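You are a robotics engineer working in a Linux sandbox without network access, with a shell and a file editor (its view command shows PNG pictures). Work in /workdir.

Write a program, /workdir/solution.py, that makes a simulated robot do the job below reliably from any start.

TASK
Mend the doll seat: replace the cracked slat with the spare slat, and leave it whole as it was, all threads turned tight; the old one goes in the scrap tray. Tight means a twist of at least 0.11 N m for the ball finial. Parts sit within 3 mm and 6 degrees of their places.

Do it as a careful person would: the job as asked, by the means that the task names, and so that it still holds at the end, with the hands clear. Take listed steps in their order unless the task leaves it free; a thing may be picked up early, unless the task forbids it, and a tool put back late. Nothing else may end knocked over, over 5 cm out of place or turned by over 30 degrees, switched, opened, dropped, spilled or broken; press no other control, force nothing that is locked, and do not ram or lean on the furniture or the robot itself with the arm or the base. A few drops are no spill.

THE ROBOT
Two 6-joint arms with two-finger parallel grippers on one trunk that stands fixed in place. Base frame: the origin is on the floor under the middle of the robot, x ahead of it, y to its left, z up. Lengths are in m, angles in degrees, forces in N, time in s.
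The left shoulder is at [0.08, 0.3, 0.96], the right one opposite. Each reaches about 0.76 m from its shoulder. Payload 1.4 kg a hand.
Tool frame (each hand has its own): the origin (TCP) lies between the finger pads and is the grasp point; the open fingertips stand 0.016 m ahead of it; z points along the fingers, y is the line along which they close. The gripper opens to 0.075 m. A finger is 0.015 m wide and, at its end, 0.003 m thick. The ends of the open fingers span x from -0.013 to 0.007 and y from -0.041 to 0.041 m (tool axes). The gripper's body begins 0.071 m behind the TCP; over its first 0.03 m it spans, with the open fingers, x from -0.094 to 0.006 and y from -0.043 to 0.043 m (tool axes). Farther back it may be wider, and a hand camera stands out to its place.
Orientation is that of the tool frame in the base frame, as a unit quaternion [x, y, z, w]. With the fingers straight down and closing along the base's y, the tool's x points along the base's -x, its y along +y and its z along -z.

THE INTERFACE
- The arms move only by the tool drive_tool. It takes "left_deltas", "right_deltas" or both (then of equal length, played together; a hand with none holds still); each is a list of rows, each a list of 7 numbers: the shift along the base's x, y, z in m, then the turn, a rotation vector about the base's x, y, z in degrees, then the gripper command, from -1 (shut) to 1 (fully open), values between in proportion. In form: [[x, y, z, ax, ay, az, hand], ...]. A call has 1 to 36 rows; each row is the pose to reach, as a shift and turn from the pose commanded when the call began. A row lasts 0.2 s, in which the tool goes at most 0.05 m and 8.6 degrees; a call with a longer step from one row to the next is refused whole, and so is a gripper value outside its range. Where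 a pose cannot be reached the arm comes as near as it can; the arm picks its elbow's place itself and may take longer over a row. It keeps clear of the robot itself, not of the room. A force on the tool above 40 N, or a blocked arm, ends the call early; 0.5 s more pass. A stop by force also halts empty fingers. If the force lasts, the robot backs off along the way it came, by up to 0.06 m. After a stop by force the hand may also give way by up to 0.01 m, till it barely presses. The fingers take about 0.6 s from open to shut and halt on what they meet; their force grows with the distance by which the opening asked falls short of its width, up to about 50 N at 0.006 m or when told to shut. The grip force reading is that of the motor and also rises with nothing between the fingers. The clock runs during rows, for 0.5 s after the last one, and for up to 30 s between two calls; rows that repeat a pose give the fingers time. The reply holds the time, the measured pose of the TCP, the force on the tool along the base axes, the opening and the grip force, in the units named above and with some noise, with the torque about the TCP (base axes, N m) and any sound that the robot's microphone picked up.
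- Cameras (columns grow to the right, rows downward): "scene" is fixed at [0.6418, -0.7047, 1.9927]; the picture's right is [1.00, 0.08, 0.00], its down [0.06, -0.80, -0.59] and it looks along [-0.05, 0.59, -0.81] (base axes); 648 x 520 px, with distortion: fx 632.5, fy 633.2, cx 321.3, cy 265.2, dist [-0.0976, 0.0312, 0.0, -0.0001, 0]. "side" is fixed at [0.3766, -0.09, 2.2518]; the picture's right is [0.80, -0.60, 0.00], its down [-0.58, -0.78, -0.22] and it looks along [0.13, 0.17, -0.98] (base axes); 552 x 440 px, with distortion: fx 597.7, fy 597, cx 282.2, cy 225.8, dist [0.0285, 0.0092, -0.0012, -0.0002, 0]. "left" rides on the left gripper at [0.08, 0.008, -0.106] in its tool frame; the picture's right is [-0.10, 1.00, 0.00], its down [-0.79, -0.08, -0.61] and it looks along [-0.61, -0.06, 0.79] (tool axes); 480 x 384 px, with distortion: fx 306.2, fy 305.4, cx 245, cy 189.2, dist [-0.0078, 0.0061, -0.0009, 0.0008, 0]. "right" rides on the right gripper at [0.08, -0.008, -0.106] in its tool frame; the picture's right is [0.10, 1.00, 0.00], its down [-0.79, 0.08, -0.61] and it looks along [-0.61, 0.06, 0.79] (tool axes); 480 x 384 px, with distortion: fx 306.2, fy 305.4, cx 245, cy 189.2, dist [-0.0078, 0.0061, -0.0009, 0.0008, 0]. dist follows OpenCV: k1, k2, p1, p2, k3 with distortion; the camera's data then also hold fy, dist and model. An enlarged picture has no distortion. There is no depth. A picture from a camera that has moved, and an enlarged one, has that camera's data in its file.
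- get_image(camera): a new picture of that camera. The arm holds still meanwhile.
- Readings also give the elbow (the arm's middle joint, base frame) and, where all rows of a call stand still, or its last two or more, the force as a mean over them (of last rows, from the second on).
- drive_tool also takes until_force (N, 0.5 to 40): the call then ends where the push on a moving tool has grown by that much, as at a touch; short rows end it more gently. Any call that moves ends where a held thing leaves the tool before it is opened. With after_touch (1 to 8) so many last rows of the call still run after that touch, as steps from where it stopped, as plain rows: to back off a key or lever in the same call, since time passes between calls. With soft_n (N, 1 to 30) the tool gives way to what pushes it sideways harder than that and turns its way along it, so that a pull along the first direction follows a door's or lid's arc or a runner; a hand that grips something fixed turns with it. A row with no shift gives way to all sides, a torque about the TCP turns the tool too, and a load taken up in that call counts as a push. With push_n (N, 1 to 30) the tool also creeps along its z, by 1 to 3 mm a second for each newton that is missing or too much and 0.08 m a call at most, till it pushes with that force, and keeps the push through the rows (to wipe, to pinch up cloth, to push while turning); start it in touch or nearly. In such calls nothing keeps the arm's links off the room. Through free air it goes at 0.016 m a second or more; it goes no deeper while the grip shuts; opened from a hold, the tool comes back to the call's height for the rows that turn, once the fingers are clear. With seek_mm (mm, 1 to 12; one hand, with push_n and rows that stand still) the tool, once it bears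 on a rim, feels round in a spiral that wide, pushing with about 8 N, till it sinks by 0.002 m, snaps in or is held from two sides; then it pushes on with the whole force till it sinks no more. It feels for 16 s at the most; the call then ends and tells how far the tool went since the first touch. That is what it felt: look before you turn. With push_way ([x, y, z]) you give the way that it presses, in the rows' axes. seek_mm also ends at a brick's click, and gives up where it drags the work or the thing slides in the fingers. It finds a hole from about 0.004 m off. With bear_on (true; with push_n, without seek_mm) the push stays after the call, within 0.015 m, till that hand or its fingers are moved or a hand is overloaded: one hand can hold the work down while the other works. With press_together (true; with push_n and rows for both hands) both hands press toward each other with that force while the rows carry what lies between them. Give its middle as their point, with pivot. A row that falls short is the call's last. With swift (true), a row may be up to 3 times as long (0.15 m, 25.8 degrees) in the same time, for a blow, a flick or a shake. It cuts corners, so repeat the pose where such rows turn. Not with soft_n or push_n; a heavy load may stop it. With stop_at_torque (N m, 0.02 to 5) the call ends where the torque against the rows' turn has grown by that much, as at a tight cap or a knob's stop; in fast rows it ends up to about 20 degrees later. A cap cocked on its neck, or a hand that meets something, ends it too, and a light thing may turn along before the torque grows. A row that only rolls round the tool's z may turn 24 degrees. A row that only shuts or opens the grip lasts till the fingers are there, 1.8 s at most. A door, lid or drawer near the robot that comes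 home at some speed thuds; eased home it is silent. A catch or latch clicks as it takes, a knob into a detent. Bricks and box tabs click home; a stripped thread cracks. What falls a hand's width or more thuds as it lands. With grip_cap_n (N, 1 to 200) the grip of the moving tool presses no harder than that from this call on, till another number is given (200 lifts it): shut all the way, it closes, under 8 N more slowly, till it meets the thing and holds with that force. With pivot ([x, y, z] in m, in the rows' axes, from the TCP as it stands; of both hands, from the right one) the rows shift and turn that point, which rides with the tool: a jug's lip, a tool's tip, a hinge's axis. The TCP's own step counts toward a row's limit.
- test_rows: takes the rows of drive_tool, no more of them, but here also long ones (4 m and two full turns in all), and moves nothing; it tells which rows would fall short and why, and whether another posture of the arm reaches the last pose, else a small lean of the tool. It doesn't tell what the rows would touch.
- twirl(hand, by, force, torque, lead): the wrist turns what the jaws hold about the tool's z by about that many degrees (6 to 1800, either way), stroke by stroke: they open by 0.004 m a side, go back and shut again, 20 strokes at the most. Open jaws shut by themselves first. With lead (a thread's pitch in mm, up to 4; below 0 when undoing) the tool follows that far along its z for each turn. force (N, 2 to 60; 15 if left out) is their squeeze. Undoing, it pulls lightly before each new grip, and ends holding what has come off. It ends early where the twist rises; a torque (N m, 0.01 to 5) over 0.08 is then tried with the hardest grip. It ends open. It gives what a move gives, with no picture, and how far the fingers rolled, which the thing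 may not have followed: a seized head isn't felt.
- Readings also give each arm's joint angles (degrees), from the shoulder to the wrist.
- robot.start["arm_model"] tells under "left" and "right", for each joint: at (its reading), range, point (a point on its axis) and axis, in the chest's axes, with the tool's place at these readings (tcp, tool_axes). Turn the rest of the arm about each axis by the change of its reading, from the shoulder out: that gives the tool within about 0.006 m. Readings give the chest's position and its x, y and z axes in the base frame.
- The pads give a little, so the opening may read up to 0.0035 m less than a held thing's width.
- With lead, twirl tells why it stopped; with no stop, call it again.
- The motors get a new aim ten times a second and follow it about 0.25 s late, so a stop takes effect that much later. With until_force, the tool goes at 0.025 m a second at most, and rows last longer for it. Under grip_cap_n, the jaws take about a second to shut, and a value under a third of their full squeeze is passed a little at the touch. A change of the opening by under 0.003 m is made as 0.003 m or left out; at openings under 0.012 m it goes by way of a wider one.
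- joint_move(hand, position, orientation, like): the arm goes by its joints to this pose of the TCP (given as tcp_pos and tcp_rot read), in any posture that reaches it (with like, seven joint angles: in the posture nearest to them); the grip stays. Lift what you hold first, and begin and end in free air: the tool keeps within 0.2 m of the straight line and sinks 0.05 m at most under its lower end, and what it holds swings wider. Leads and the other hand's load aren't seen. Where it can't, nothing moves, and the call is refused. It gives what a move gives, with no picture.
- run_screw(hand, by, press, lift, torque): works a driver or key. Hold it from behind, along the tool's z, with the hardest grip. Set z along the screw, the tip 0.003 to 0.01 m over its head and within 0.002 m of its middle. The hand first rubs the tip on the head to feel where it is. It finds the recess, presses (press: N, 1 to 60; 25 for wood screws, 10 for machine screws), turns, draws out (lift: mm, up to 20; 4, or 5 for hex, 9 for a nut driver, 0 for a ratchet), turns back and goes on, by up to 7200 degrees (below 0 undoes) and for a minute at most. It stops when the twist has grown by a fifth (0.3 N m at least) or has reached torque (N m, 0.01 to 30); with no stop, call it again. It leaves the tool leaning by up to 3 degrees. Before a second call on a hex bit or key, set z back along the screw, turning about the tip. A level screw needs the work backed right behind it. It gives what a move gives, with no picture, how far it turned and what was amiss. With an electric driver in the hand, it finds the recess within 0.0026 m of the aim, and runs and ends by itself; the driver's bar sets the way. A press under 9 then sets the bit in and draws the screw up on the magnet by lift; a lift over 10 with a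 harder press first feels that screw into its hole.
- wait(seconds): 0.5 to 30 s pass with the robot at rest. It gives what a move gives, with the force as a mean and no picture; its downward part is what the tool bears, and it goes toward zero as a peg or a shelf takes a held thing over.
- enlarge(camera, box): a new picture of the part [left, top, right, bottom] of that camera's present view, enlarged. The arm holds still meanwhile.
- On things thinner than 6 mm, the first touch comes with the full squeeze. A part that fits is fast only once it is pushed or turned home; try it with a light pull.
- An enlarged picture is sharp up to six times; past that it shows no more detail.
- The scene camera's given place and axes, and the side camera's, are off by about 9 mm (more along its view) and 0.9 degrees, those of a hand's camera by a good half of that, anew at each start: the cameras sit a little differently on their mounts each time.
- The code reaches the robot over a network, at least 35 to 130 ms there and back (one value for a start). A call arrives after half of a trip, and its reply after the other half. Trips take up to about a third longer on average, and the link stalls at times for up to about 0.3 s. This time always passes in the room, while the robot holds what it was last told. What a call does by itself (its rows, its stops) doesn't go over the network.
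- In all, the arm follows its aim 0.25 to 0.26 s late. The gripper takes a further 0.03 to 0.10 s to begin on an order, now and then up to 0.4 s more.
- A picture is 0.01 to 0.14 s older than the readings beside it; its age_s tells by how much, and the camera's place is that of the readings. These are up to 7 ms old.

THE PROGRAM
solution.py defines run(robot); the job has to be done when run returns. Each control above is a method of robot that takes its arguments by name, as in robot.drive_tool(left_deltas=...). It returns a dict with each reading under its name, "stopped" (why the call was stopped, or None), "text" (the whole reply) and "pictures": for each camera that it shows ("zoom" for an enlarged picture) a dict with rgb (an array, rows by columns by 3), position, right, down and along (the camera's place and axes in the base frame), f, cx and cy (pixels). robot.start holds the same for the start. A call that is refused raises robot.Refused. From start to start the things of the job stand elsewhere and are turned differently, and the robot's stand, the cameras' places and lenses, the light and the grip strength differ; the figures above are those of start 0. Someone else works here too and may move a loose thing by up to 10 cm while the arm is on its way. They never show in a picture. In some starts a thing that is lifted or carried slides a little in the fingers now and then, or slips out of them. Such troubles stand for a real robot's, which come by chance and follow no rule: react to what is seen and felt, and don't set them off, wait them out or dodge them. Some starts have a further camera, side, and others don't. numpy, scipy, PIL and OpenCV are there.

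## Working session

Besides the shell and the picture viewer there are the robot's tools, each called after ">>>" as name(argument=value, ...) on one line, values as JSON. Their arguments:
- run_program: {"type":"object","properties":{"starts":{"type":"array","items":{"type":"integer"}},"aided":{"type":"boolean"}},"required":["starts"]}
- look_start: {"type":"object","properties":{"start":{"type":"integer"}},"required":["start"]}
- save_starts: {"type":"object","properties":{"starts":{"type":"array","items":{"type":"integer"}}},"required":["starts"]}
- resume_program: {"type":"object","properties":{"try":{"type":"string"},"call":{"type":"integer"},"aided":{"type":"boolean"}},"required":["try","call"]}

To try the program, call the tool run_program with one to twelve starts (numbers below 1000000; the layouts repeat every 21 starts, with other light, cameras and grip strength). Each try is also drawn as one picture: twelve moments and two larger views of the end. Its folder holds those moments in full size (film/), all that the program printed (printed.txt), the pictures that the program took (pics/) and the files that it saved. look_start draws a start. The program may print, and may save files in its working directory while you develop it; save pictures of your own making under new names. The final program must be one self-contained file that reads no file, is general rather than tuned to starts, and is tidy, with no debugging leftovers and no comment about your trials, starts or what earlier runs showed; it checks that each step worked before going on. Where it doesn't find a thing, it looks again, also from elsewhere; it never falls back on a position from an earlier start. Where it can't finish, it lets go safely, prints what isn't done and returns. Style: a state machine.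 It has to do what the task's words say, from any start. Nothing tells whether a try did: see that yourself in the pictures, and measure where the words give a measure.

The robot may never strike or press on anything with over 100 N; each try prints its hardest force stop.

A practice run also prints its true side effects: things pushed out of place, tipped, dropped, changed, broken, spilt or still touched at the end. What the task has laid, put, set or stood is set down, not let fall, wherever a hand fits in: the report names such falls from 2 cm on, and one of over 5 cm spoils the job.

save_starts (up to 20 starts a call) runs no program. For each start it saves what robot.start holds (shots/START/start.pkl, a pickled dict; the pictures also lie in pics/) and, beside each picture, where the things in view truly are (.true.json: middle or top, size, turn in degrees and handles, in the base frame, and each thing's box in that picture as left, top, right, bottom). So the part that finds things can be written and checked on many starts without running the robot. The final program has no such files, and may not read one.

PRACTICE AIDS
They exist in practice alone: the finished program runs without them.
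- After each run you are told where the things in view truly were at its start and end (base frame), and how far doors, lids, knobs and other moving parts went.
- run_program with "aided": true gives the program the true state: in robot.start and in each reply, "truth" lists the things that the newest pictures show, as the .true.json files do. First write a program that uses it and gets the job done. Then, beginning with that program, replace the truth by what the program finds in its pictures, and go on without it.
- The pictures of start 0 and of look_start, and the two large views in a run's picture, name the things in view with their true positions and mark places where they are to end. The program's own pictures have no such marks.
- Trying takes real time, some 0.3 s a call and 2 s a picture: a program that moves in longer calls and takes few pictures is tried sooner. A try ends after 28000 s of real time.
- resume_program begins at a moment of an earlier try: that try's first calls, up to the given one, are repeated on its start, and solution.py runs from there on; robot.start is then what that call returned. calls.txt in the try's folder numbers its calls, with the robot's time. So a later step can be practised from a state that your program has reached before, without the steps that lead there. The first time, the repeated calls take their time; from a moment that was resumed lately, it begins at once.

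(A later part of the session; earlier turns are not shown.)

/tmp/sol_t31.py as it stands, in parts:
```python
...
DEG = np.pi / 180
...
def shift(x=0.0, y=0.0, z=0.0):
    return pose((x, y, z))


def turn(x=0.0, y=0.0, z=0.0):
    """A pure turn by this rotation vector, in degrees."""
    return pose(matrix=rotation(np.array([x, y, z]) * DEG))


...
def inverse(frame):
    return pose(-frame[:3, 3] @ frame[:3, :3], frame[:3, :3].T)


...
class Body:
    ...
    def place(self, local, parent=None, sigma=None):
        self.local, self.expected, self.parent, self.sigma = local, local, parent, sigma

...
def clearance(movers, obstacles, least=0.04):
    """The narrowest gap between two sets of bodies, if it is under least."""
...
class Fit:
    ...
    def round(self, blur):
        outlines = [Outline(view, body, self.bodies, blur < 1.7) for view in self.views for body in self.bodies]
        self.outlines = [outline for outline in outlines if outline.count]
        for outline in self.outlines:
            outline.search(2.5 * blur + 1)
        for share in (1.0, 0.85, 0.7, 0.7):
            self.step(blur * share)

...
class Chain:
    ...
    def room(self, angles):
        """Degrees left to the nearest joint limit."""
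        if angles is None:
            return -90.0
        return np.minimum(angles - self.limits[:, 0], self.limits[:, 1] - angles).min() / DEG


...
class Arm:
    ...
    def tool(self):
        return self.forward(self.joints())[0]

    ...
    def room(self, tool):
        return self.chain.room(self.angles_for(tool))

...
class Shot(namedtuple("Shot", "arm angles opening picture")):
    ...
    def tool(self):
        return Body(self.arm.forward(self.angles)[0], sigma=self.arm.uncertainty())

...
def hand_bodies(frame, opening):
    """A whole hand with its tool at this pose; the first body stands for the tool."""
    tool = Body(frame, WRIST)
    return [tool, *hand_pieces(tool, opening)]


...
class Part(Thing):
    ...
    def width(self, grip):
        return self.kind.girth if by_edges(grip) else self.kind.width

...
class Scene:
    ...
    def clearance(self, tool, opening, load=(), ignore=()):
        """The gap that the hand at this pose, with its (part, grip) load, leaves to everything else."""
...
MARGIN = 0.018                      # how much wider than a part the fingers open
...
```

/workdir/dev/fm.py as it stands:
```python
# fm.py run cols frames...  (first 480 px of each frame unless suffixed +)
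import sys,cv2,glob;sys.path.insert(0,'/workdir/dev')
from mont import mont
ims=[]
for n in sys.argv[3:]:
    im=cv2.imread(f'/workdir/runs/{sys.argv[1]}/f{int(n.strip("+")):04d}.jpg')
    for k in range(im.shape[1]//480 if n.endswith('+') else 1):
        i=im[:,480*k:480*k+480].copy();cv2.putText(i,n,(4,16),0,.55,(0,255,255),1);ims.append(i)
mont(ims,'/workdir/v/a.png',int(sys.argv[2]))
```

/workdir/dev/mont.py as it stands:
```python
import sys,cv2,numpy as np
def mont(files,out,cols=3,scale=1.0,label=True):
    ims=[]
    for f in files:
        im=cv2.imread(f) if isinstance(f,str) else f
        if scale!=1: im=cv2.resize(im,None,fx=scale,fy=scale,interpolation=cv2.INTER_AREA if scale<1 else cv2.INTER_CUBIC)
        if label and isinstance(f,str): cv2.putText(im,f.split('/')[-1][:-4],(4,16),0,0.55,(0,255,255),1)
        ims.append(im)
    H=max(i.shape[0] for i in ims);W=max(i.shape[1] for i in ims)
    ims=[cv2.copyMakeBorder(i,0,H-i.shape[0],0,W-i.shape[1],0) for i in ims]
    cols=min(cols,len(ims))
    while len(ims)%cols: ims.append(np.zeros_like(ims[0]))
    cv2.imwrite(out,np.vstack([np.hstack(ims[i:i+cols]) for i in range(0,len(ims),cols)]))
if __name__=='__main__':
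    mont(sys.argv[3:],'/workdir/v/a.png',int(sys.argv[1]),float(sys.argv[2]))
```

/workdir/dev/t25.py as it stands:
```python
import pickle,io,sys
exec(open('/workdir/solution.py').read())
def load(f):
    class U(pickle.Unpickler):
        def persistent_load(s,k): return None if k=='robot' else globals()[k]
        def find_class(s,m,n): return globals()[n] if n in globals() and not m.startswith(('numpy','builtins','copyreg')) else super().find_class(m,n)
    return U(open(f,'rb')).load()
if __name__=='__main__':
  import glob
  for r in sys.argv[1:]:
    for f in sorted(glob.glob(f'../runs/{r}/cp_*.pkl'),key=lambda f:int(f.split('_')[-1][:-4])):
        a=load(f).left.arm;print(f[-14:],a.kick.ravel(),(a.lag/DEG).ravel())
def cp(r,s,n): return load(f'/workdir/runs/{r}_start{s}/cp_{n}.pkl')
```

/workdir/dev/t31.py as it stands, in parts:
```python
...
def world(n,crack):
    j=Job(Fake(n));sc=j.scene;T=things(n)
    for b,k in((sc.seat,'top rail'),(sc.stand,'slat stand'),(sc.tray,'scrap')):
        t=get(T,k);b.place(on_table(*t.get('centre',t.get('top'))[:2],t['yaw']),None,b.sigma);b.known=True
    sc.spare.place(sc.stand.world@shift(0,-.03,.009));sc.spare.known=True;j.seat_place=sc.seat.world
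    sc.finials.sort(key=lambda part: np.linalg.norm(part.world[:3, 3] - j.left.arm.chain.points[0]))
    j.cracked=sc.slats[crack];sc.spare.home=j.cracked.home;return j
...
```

```bash
cd /workdir/runs; sed -n '/## cp 1158/,/## cp 1901/p' 037_start0/log.txt | cut -c1-150 | awk 'NR<50 || /sunk/ {print prev2; print}{prev2=""}' | grep -v '^$' | head -70; sed -n '/## cp 1158/,/## cp 1901/p' 037_start0/log.txt | grep -B1 sunk | grep look | cut -c1-150
```

```text
## cp 1158 fit top rail t=1610.8
      look#1161 [-0.5  0.9 -1.2  2.3  2.   0.9] seat [456. 280.] 42 seat:45/45 stand:18/18 toprai:63/63 rightf:12/14
      look#1163 [-0.5  1.  -1.1  2.4  2.2  0.9] seat [456. 281.] 42 seat:52/52 stand:27/27 toprai:61/62 rightf:13/13
      look#1166 [-0.5  0.8 -1.2  2.3  1.9  0.9] seat [457. 281.] 42 seat:52/52 stand:25/25 toprai:223/235 rightf:23/24
1621 align [ 3.38  1.71 -7.35 -0.91 -0.78 -0.19]
      look#1168 [-0.5  0.9 -1.2  2.4  2.   0.9] seat [457. 281.] 42 seat:52/52 stand:21/21 toprai:61/62 rightf:13/15
1625 align [ 1.94 -0.01 -2.29 -0.08  0.04  0.29]
      look#1175 [-0.6  0.8 -1.2  2.4  2.   0.9] seat [457. 281.] 42 seat:53/53 stand:22/22 toprai:45/45 rightf:15/15
1631 align [ 1.66  1.32  0.05 -0.18  0.05 -0.06]
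      look#1182 [-0.5  0.8 -1.2  2.4  2.   0.9] seat [457. 281.] 42 seat:51/51 stand:15/15 toprai:47/47 rightf:12/13
1638 align [-0.48 -0.26 -0.34 -0.53  0.6   0.11]
      look#1186 [ 0.   1.  -1.3  2.2  2.7  1.4] seat [455. 281.] 42 seat:177/182 stand:20/20 toprai:211/214 rightf:20/21
1639 align [-3.16  1.53  1.63 -0.58 -0.11 -0.05]
      look#1195 [-0.1  1.  -1.3  2.2  2.4  1.4] seat [456. 281.] 42 seat:55/55 stand:24/24 toprai:234/236 rightf:19/20
1648 align [ 0.96  0.59 -0.38 -0.85 -0.55  0.09]
      look#1204 [-0.1  1.  -1.3  2.2  2.4  1.4] seat [456. 281.] 42 seat:54/54 stand:22/22 toprai:228/235 rightf:23/23
1655 align [ 0.61 -0.22 -1.04 -0.9  -0.27 -0.04]
      look#1213 [-0.1  0.9 -1.4  2.2  2.4  1.4] seat [457. 281.] 42 seat:54/54 stand:20/20 toprai:223/236 rightf:23/25
1662 align [ 0.79  0.21 -1.45 -0.92  0.03 -0.14]
      look#1222 [-0.   0.9 -1.4  2.2  2.3  1.4] seat [457. 281.] 42 seat:53/53 stand:16/16 toprai:175/176 rightf:25/26
1669 align [-0.07 -0.06 -2.54 -0.82  0.31  0.02]
      look#1228 [-0.1  0.8 -1.3  2.2  2.2  1.3] seat [457. 281.] 42 seat:53/53 stand:18/18 toprai:220/234 rightf:20/22
1673 align [ 0.23 -0.53 -0.49 -0.51 -0.09  0.17]
      look#1237 [-0.3  0.9 -1.4  2.1  2.7  1.4] seat [456. 281.] 42 seat:166/179 stand:18/18 toprai:212/215 rightf:20/23
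1680 align [-2.46  1.71  1.49 -0.82  0.11 -0.26]
      look#1246 [-0.3  0.8 -1.4  2.1  2.6  1.3] seat [456. 281.] 42 seat:55/55 stand:18/18 toprai:233/237 rightf:25/26
1687 align [ 0.91  0.21 -0.66 -1.29 -0.2  -0.06]
      look#1255 [-0.2  0.8 -1.4  2.1  2.4  1.3] seat [456. 281.] 42 seat:55/55 stand:18/18 toprai:232/235 rightf:24/24
1694 align [ 0.56 -0.36 -0.87 -1.09 -0.08  0.08]
      look#1263 [-0.2  0.9 -1.4  2.2  2.5  1.2] seat [457. 281.] 42 seat:53/53 stand:17/17 toprai:232/236 rightf:26/26
1700 align [ 0.91 -0.26 -1.91 -1.01 -0.03  0.08]
      look#1272 [-0.2  0.8 -1.4  2.2  2.4  1.2] seat [457. 281.] 42 seat:53/53 stand:19/19 toprai:220/234 rightf:22/23
1707 align [ 0.73  0.09 -0.36 -0.74 -0.14 -0.06]
      look#1281 [-0.2  0.8 -1.3  2.2  2.3  1.3] seat [457. 281.] 42 seat:54/54 stand:17/17 toprai:220/233 rightf:23/24
1714 align [ 0.12 -0.08 -0.41 -0.61  0.05  0.05]
      look#1285 [-0.3  0.7 -1.4  2.2  2.2  1.3] seat [457. 281.] 42 seat:55/55 stand:17/17 toprai:220/234 rightf:21/21
1717 sunk (0, 0) [ 0.69 -0.4   2.48  0.44 -0.14 -0.03] [2.3  2.65]
      truth ('doll se', 505, 251, 815, 41.0, 0) ('top rai', 469, 295, 926, 41.0, 1)
      look#1290 [-0.1  1.  -1.3  2.3  2.2  1.1] seat [458. 281.] 42 seat:53/53 stand:20/20 toprai:233/236 rightf:24/26
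1722 align [ 2.55 -0.99  0.23 -0.35 -0.06  0.21]
      look#1297 [-0.3  1.  -1.3  2.3  2.4  1.2] seat [456. 281.] 42 seat:84/85 stand:14/14 toprai:53/53 rightf:12/12
1730 align [-4.33  1.95  2.24 -0.42  0.57 -0.12]
      look#1304 [-0.2  0.9 -1.3  2.3  2.5  1.3] seat [456. 281.] 42 seat:53/53 stand:18/18 toprai:62/62 rightf:13/14
1736 align [ 0.76 -0.12 -0.38 -1.09  0.18  0.09]
      look#1308 [-0.1  1.  -1.3  2.3  2.4  1.2] seat [456. 281.] 42 seat:53/53 stand:22/22 toprai:235/235 rightf:20/20
1738 align [ 0.4  -1.85 -1.55  0.12 -0.04  0.24]
      look#1317 [-0.1  1.  -1.3  2.2  2.4  1.3] seat [457. 282.] 42 seat:53/53 stand:27/27 toprai:204/206 rightf:13/14
1746 align [ 2.27  0.67  0.32  0.46  0.08 -0.19]
      look#1326 [-0.2  1.  -1.3  2.3  2.4  1.3] seat [457. 281.] 42 seat:53/53 stand:23/23 toprai:219/234 rightf:16/17
1788 sunk (-1, 0) [-0.97 -0.22  0.39 -0.01 -0.01 -0.04] [0.38 0.4 ]
1855 sunk (1, 0) [ 1.7  -0.62  3.19  0.23  0.21 -0.05] [3.46 2.93]
1961 sunk (0, 0) [ 0.24  0.14  4.01 -0.12  0.18 -0.04] [4.24 3.78]
2041 sunk (0, 0.8) [ 0.33  0.84  1.22  0.56 -1.13 -0.06] [-0.2   2.63]
2145 sunk (0, -0.8) [ 1.18 -1.3   4.23  0.51 -1.04 -0.08] [2.92 5.53]
2199 sunk (-2, 0) [-2.26  0.47 -6.82  1.22  1.21 -0.02] [-5.3  -8.34]
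      look#1285 [-0.3  0.7 -1.4  2.2  2.2  1.3] seat [457. 281.] 42 seat:55/55 stand:17/17 toprai:220/234 rightf:21/21
      look#1373 [-0.2  1.1 -1.4  2.1  2.6  1.4] seat [456. 281.] 42 seat:53/53 stand:28/28 toprai:191/193 rightf:12/12
      look#1456 [-0.2  1.  -1.4  2.2  2.1  1.1] seat [457. 281.] 42 seat:53/53 stand:19/19 toprai:219/237 rightf:22/22
      look#1591 [-0.3  1.1 -1.6  1.9  2.   0.6] seat [458. 281.] 42 seat:54/54 stand:19/19 toprai:220/238 rightf:22/23
      look#1694 [-0.9  0.9 -1.6  1.7  3.2  0.5] seat [456. 281.] 41 seat:56/56 stand:24/24 toprai:231/235 rightf:13/13
      look#1825 [-0.3  1.  -1.5  1.8  3.4  1.1] seat [457. 281.] 41 seat:61/61 stand:22/22 toprai:233/235 rightf:9/13
      look#1893 [-0.6  1.1 -1.4  1.7  2.9  0.8] seat [454. 281.] 42 seat:56/56 stand:53/53 toprai:237/239 rightf:8/8
```

```bash
cd /workdir/dev; python3 fm.py 037_start0 3 1285+ 1186+ 1825+
```

```text
(no output)
```

View /workdir/v/a.png

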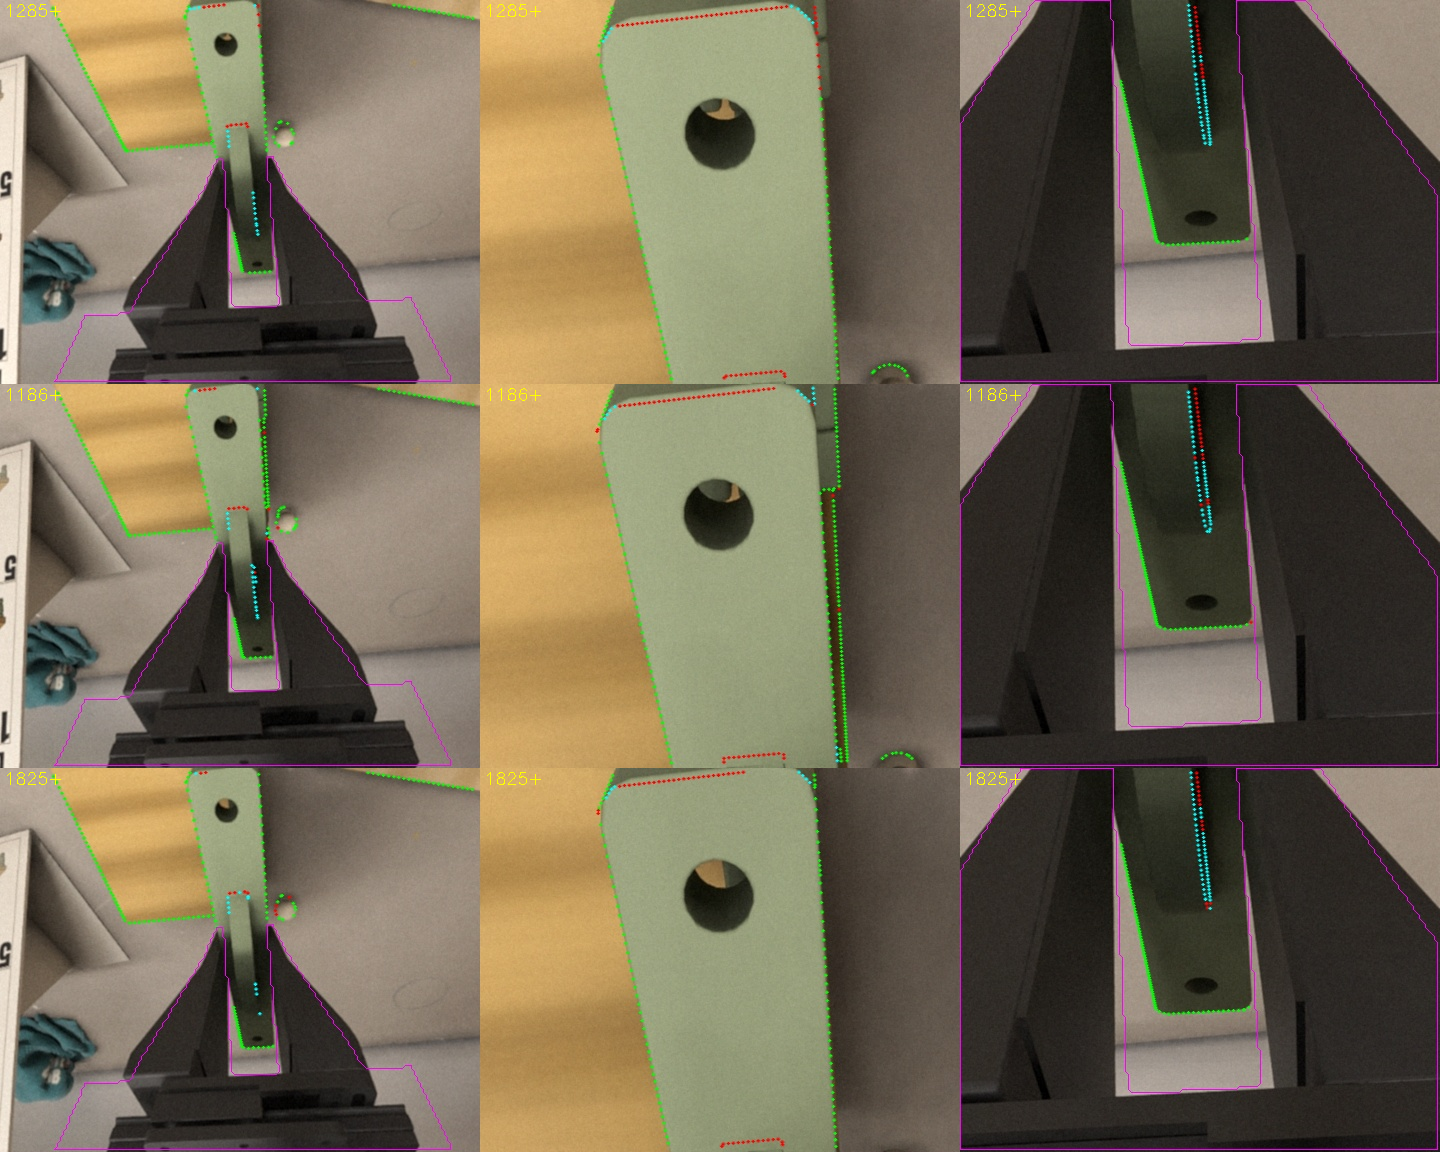

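```bash
cd /workdir/runs; sed -n '/## cp 142/,/## cp 326/p' 037_start4/log.txt | grep -E "height|truth" | paste - - | cut -c1-170; echo; sed -n '/## cp 124/,/## cp 163/p' 037_start0/log.txt | cut -c1-160 | head -24; echo;  sed -n '/## cp 191/,/## cp 392/p' 037_start0/log.txt | grep -E "height|truth" | paste - - | cut -c1-170
```

```text
358 height 180.85 0.0 36 160	      truth ('doll se', 444, 76, 815, 5.0, 0) ('ball fi', 340, 328, 744, 120.0, 0) ('ball fi', 511, 141, 916, 5.0, 0)
382 height 181.05 0.44 36 160	      truth ('doll se', 446, 78, 815, 6.0, 0) ('ball fi', 340, 328, 744, 120.0, 0) ('ball fi', 512, 144, 916, 162.0, 0)
400 height 181.39 0.89 36 160	      truth ('doll se', 448, 82, 815, 7.0, 0) ('ball fi', 340, 328, 744, 120.0, 0) ('ball fi', 512, 149, 917, -41.0, 0)
422 height 181.81 1.33 30 160	      truth ('doll se', 450, 85, 815, 6.0, 0) ('ball fi', 340, 328, 744, 120.0, 0) ('ball fi', 516, 151, 917, 115.0, 0)
448 height 182.05 1.78 30 150	      truth ('doll se', 452, 87, 815, 6.0, 0) ('ball fi', 340, 328, 744, 120.0, 0) ('ball fi', 517, 153, 918, -86.0, 0)
470 height 182.54 2.19 30 150	      truth ('doll se', 454, 88, 815, 6.0, 0) ('ball fi', 340, 328, 744, 120.0, 0) ('ball fi', 519, 155, 918, 63.0, 0)
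485 height 182.8 2.61 30 150	      truth ('doll se', 455, 89, 815, 6.0, 0) ('ball fi', 340, 328, 744, 120.0, 0) ('ball fi', 520, 156, 918, -149.0, 0)
506 height 183.26 3.03 30 150	      truth ('doll se', 456, 91, 815, 7.0, 0) ('ball fi', 340, 328, 744, 120.0, 0) ('ball fi', 521, 158, 919, 0.0, 0)
528 height 183.65 3.44 30 150	      truth ('doll se', 457, 92, 815, 7.0, 0) ('ball fi', 340, 328, 744, 120.0, 0) ('ball fi', 520, 160, 919, 151.0, 0)
550 height 184.07 3.86 30 150	      truth ('doll se', 457, 94, 815, 8.0, 0) ('ball fi', 340, 328, 744, 120.0, 0) ('ball fi', 521, 162, 920, -60.0, 0)
572 height 184.43 4.28 30 150	      truth ('doll se', 458, 95, 815, 9.0, 0) ('ball fi', 340, 328, 744, 120.0, 0) ('ball fi', 520, 164, 920, 88.0, 0)
599 height 184.85 4.69 30 150	      truth ('doll se', 460, 95, 815, 8.0, 0) ('ball fi', 340, 328, 744, 120.0, 0) ('ball fi', 523, 164, 920, -124.0, 0)
616 height 185.31 5.11 30 150	      truth ('doll se', 463, 99, 815, 7.0, 0) ('ball fi', 340, 328, 744, 120.0, 0) ('ball fi', 526, 167, 921, 22.0, 0)
638 height 185.65 5.53 30 140	      truth ('doll se', 463, 102, 815, 8.0, 0) ('ball fi', 340, 328, 744, 120.0, 0) ('ball fi', 526, 170, 921, 171.0, 0)
659 height 185.96 5.92 30 140	      truth ('doll se', 462, 103, 815, 9.0, 0) ('ball fi', 340, 328, 744, 120.0, 0) ('ball fi', 525, 173, 922, -51.0, 0)
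      truth ('doll se', 462, 105, 815, 9.0, 0) ('ball fi', 340, 328, 744, 120.0, 0) ('ball fi', 524, 174, 930, 87.0, 2)	

## cp 124 park right finial t=318.9
319 place [ 93.    25.     9.     0.14  -0.05 -10.24]
      look#129 [ 0.9  0.7 -0.6  1.5  2.8  2.2] seat [468. 258.] 34 seat:66/79 stand:80/80 tray:18/19 cracke:16/24 middle:21/21 topsla:14/14 toprai:18/19 rightf:
      look#131 [ 0.9  0.5 -0.8  1.9  2.6  2.1] seat [467. 259.] 33 seat:22/30 stand:133/134 cracke:5/6 rightf:20/20 spares:27/27
      look#133 [ 0.9  0.5 -0.9  1.9  2.5  2.1] seat [467. 260.] 33 seat:22/30 stand:190/196 cracke:3/5 rightf:105/110 spares:22/23
   REPLY 134 the left forearm leant on something, up to 7 N 
      look#135 [ 0.6  0.5 -0.9  1.9  2.7  2.1] seat [468. 259.] 33 seat:26/34 stand:144/154 cracke:6/6 rightf:20/21 spares:21/23
334 align [-11.63   1.77  -5.47   0.51   2.44  -0.54]
   REPLY 136 the left forearm leant on something, up to 8 N 
      look#137 [ 0.7  0.4 -1.   1.8  2.7  2. ] seat [468. 259.] 32 seat:27/34 stand:151/157 cracke:6/6 rightf:20/20 spares:21/24
336 align [-12.52   0.81  -5.43   0.39   2.5    0.56]
   REPLY 138 the left forearm leant on something, up to 8 N 
      look#139 [ 0.7  0.4 -1.   1.7  2.6  2. ] seat [469. 259.] 32 seat:25/35 stand:141/143 cracke:2/3 rightf:20/20 spares:26/28
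337 align [-12.14   1.16  -5.32   0.5    2.42  -0.3 ]
   REPLY 140 the left forearm leant on something, up to 8 N 
      look#141 [ 0.6  0.3 -1.   1.7  2.6  2.1] seat [469. 259.] 33 seat:29/36 stand:152/154 cracke:2/3 rightf:20/20 spares:22/24
339 align [-12.55   1.05  -5.17   0.6    2.71  -0.49]
   REPLY 142 the left forearm leant on something, up to 8 N 
      look#143 [ 0.7  0.3 -1.   1.7  2.7  2.1] seat [469. 259.] 33 seat:27/36 stand:143/144 cracke:3/4 rightf:21/21 spares:26/29
341 align [-12.94   0.23  -5.04  -0.16   2.56   0.14]
   REPLY 144 the left forearm leant on something, up to 9 N 
      look#145 [ 0.6  0.3 -1.   1.7  2.7  2. ] seat [469. 259.] 33 seat:28/35 stand:148/157 cracke:2/3 rightf:21/21 spares:23/24
342 align [-13.04   1.32  -5.02   0.66   2.97   0.19]
   REPLY 146 the left forearm leant on something, up to 9 N 

407 height 180.59 0.0 30 150	      truth ('doll se', 510, 221, 815, 34.0, 0) ('ball fi', 531, 398, 735, 164.0, 0) ('ball fi', 536, 311, 916, 34.0, 0)
424 height 180.75 0.42 30 150	      truth ('doll se', 510, 223, 815, 35.0, 0) ('ball fi', 531, 398, 735, 164.0, 0) ('ball fi', 536, 312, 916, -178.0, 0)
446 height 181.27 0.83 30 150	      truth ('doll se', 511, 225, 815, 35.0, 0) ('ball fi', 531, 398, 735, 164.0, 0) ('ball fi', 536, 315, 917, -29.0, 0)
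468 height 181.67 1.25 30 150	      truth ('doll se', 511, 227, 815, 35.0, 0) ('ball fi', 531, 398, 735, 164.0, 0) ('ball fi', 535, 316, 917, 122.0, 0)
491 height 181.88 1.67 30 150	      truth ('doll se', 511, 228, 815, 36.0, 0) ('ball fi', 531, 398, 735, 164.0, 0) ('ball fi', 536, 318, 918, -88.0, 0)
512 height 182.23 2.08 30 150	      truth ('doll se', 511, 230, 815, 36.0, 0) ('ball fi', 531, 398, 735, 164.0, 0) ('ball fi', 535, 320, 918, 61.0, 0)
534 height 182.55 2.5 30 150	      truth ('doll se', 513, 232, 815, 36.0, 0) ('ball fi', 531, 398, 735, 164.0, 0) ('ball fi', 537, 322, 918, -151.0, 0)
556 height 183.1 2.92 30 140	      truth ('doll se', 514, 234, 815, 37.0, 0) ('ball fi', 531, 398, 735, 164.0, 0) ('ball fi', 537, 324, 919, -2.0, 0)
577 height 183.48 3.31 30 140	      truth ('doll se', 516, 236, 815, 37.0, 0) ('ball fi', 531, 398, 735, 164.0, 0) ('ball fi', 538, 326, 919, 139.0, 0)
596 height 183.82 3.69 30 140	      truth ('doll se', 517, 238, 815, 37.0, 0) ('ball fi', 531, 398, 735, 164.0, 0) ('ball fi', 539, 328, 920, -83.0, 0)
616 height 184.12 4.08 30 140	      truth ('doll se', 518, 239, 815, 37.0, 0) ('ball fi', 531, 398, 735, 164.0, 0) ('ball fi', 540, 330, 920, 57.0, 0)
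637 height 184.57 4.47 30 140	      truth ('doll se', 520, 241, 815, 37.0, 0) ('ball fi', 531, 398, 735, 164.0, 0) ('ball fi', 541, 331, 920, -164.0, 0)
658 height 184.96 4.86 30 140	      truth ('doll se', 521, 242, 815, 37.0, 0) ('ball fi', 531, 398, 735, 164.0, 0) ('ball fi', 543, 333, 921, -26.0, 0)
679 height 185.36 5.25 30 130	      truth ('doll se', 522, 244, 815, 38.0, 0) ('ball fi', 531, 398, 735, 164.0, 0) ('ball fi', 543, 334, 921, 114.0, 0)
699 height 185.76 5.61 30 130	      truth ('doll se', 522, 245, 815, 38.0, 0) ('ball fi', 531, 398, 735, 164.0, 0) ('ball fi', 543, 335, 921, -116.0, 0)
720 height 185.9 5.97 30 130	      truth ('doll se', 523, 247, 815, 39.0, 0) ('ball fi', 531, 398, 735, 164.0, 0) ('ball fi', 542, 338, 922, 13.0, 0)
      truth ('doll se', 522, 248, 815, 40.0, 0) ('ball fi', 531, 398, 735, 164.0, 0) ('ball fi', 540, 339, 930, 143.0, 2)	
```

```bash
cd /workdir/runs; grep -c "leant" 03[4-7]_start*/log.txt | grep -v ":0"; grep -h "REPLY" 037_start*/log.txt | cut -d' ' -f6- | cut -c1-90 | sed 's/[0-9.]\+/N/g' | sort | uniq -c | sort -rn | head -20; cd ../dev; cat > t34.py <<'E'
from t25 import *
j=cp('037',0,163);a=j.left.arm
print(j.link.readings['left_joint angles'],j.link.readings['left_elbow'],j.link.readings['left_tcp_pos'],a.tool.round(2),a.chain.limits/DEG,a.chain.points)
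sc=j.scene
print([ (t.name,round(1e3*clearance(hand_bodies(a.tool,.024),[t],.1))) for t in sc.things])
E
python3 t34.py; ls ../runs/037_start0/film
```

```text
037_start0/log.txt:21
     21 the left forearm leant on something, up to N N 
      6 left hand would fall short row N, N, N, N (row N: joint N at its end (N is at the shoulder
      1 stopped stopped in row N (left hand): the held thing left the tool; the commanded pose is 
      1 stopped in row N (left hand) the held thing left the tool; the commanded pose is now the m
      1 left hand would fall short row N, N (row N: the arm would meet the robot's body; short by 
      1 left hand would fall short row N (row N: the arm would meet the robot's body; short by N
      1 heard thud
[7.7, 21.4, 0.0, 136.0, 19.2, 87.2, -31.1] [0.1751, 0.2841, 1.2059] [0.3025, 0.282, 0.7597] [[-0.79  0.6   0.05  0.3 ]
 [ 0.61  0.8  -0.01  0.27]
 [-0.04  0.02 -1.    0.76]
 [ 0.    0.    0.    1.  ]] [[-148.  173.]
 [ -88.  118.]
 [   2.  175.]
 [ -88.   88.]
 [   2.  178.]
 [-118.  118.]] [[0.06 0.3  0.92]
 [0.08 0.3  0.96]
 [0.12 0.3  1.22]
 [0.35 0.3  1.12]
 [0.39 0.3  1.05]
 [0.35 0.3  1.01]]
[('seat', 3), ('slat stand', 14), ('scrap tray', 100), ('cracked slat', 14), ('middle slat', 7), ('top slat', 27), ('top rail', 18), ('right finial', 0), ('left finial', 100), ('spare slat', 36)]
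00_0s.png
01_51s.png
02_142s.png
03_252s.png
04_394s.png
05_603s.png
06_976s.png
07_1202s.png
08_1477s.png
09_1817s.png
10_2234s.png
11_2625s.png
```

```bash
cd /workdir/dev; cat > t35.py <<'E'
from t31 import *
j=world(4,0);sc=j.scene
for part in (sc.slats[1],sc.rail):
  for gi in (0,1,2,6):
    g=part.kind.edges[gi];j.left.arm.body.place(np.eye(4));part.place(inverse(g),j.left.arm.body)
    hand=hand_bodies(g,part.width(g)+2*MARGIN)
    print(part.name,gi,g[:3].round(3).tolist())
    print('   clear',[round(1e3*clearance(hand_bodies(u,part.width(u)+2*MARGIN),hand)) for u in part.kind.under])
    print('   clear2',[round(1e3*clearance(hand_bodies(u,part.width(u)+MARGIN),hand_bodies(g,part.width(g)+MARGIN))) for u in part.kind.under])
    for sense in (0,180):
        F=shift(.42,0,1.1)@turn(x=-90)@turn(z=sense)
        print('   ',sense,round(j.left.arm.room(F@g)),[round(j.right.arm.room(F@u)) for u in part.kind.under])
E
python3 t35.py
```

```text
middle slat 0 [[-1.0, 0.0, 0.0, -0.0], [0.0, 0.0, 1.0, -0.017], [-0.0, 1.0, -0.0, 0.019]]
   clear [-5, 7, 3, 29, 2, -4]
   clear2 [0, 12, 8, 31, 5, -3]
    0 -90 [28, 0, 16, 26, 28, -152]
    180 -115 [0, 28, 26, 16, -152, 28]
middle slat 1 [[1.0, -0.0, -0.0, 0.0], [-0.0, -0.0, -1.0, 0.017], [-0.0, 1.0, -0.0, 0.019]]
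   clear [7, -5, 29, 3, -4, 2]
   clear2 [12, 0, 31, 8, -3, 5]
    0 -115 [28, 0, 16, 26, 28, -152]
    180 -90 [0, 28, 26, 16, -152, 28]
middle slat 2 [[-0.966, 0.0, 0.259, -0.004], [0.259, 0.0, 0.966, -0.016], [-0.0, 1.0, -0.0, 0.019]]
   clear [-2, 0, 14, 17, -4, -2]
   clear2 [5, 5, 17, 19, 1, 0]
    0 -90 [28, 0, 16, 26, 28, -152]
    180 -117 [0, 28, 26, 16, -152, 28]
middle slat 6 [[1.0, -0.0, -0.0, 0.0], [0.0, -0.0, 1.0, -0.017], [-0.0, -1.0, -0.0, 0.019]]
   clear [7, -5, 29, 3, -4, 2]
   clear2 [12, 0, 31, 8, -3, 5]
    0 -90 [28, 0, 16, 26, 28, -152]
    180 -134 [0, 28, 26, 16, -152, 28]
top rail 0 [[-1.0, 0.0, 0.0, -0.0], [0.0, 0.0, 1.0, -0.01], [-0.0, 1.0, -0.0, 0.017]]
   clear [-6, 17, -2, 34, 4, -6]
   clear2 [-4, 19, 4, 34, 9, -5]
    0 -90 [25, 11, 14, 25, 28, -152]
    180 -116 [11, 25, 25, 14, -152, 28]
top rail 1 [[1.0, -0.0, -0.0, 0.0], [-0.0, -0.0, -1.0, 0.01], [-0.0, 1.0, -0.0, 0.017]]
   clear [17, -6, 34, -2, -6, 4]
   clear2 [19, -4, 34, 4, -5, 9]
    0 -116 [25, 11, 14, 25, 28, -152]
    180 -90 [11, 25, 25, 14, -152, 28]
top rail 2 [[-0.966, 0.0, 0.259, -0.004], [0.259, 0.0, 0.966, -0.009], [-0.0, 1.0, -0.0, 0.017]]
   clear [0, 5, 12, 18, -5, -5]
   clear2 [5, 9, 16, 20, 1, -1]
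    0 -90 [25, 11, 14, 25, 28, -152]
    180 -118 [11, 25, 25, 14, -152, 28]
top rail 6 [[1.0, -0.0, -0.0, 0.0], [0.0, -0.0, 1.0, -0.01], [-0.0, -1.0, -0.0, 0.017]]
   clear [17, -6, 34, -2, -6, 4]
   clear2 [19, -4, 34, 4, -5, 9]
    0 -90 [25, 11, 14, 25, 28, -152]
    180 -135 [11, 25, 25, 14, -152, 28]
```

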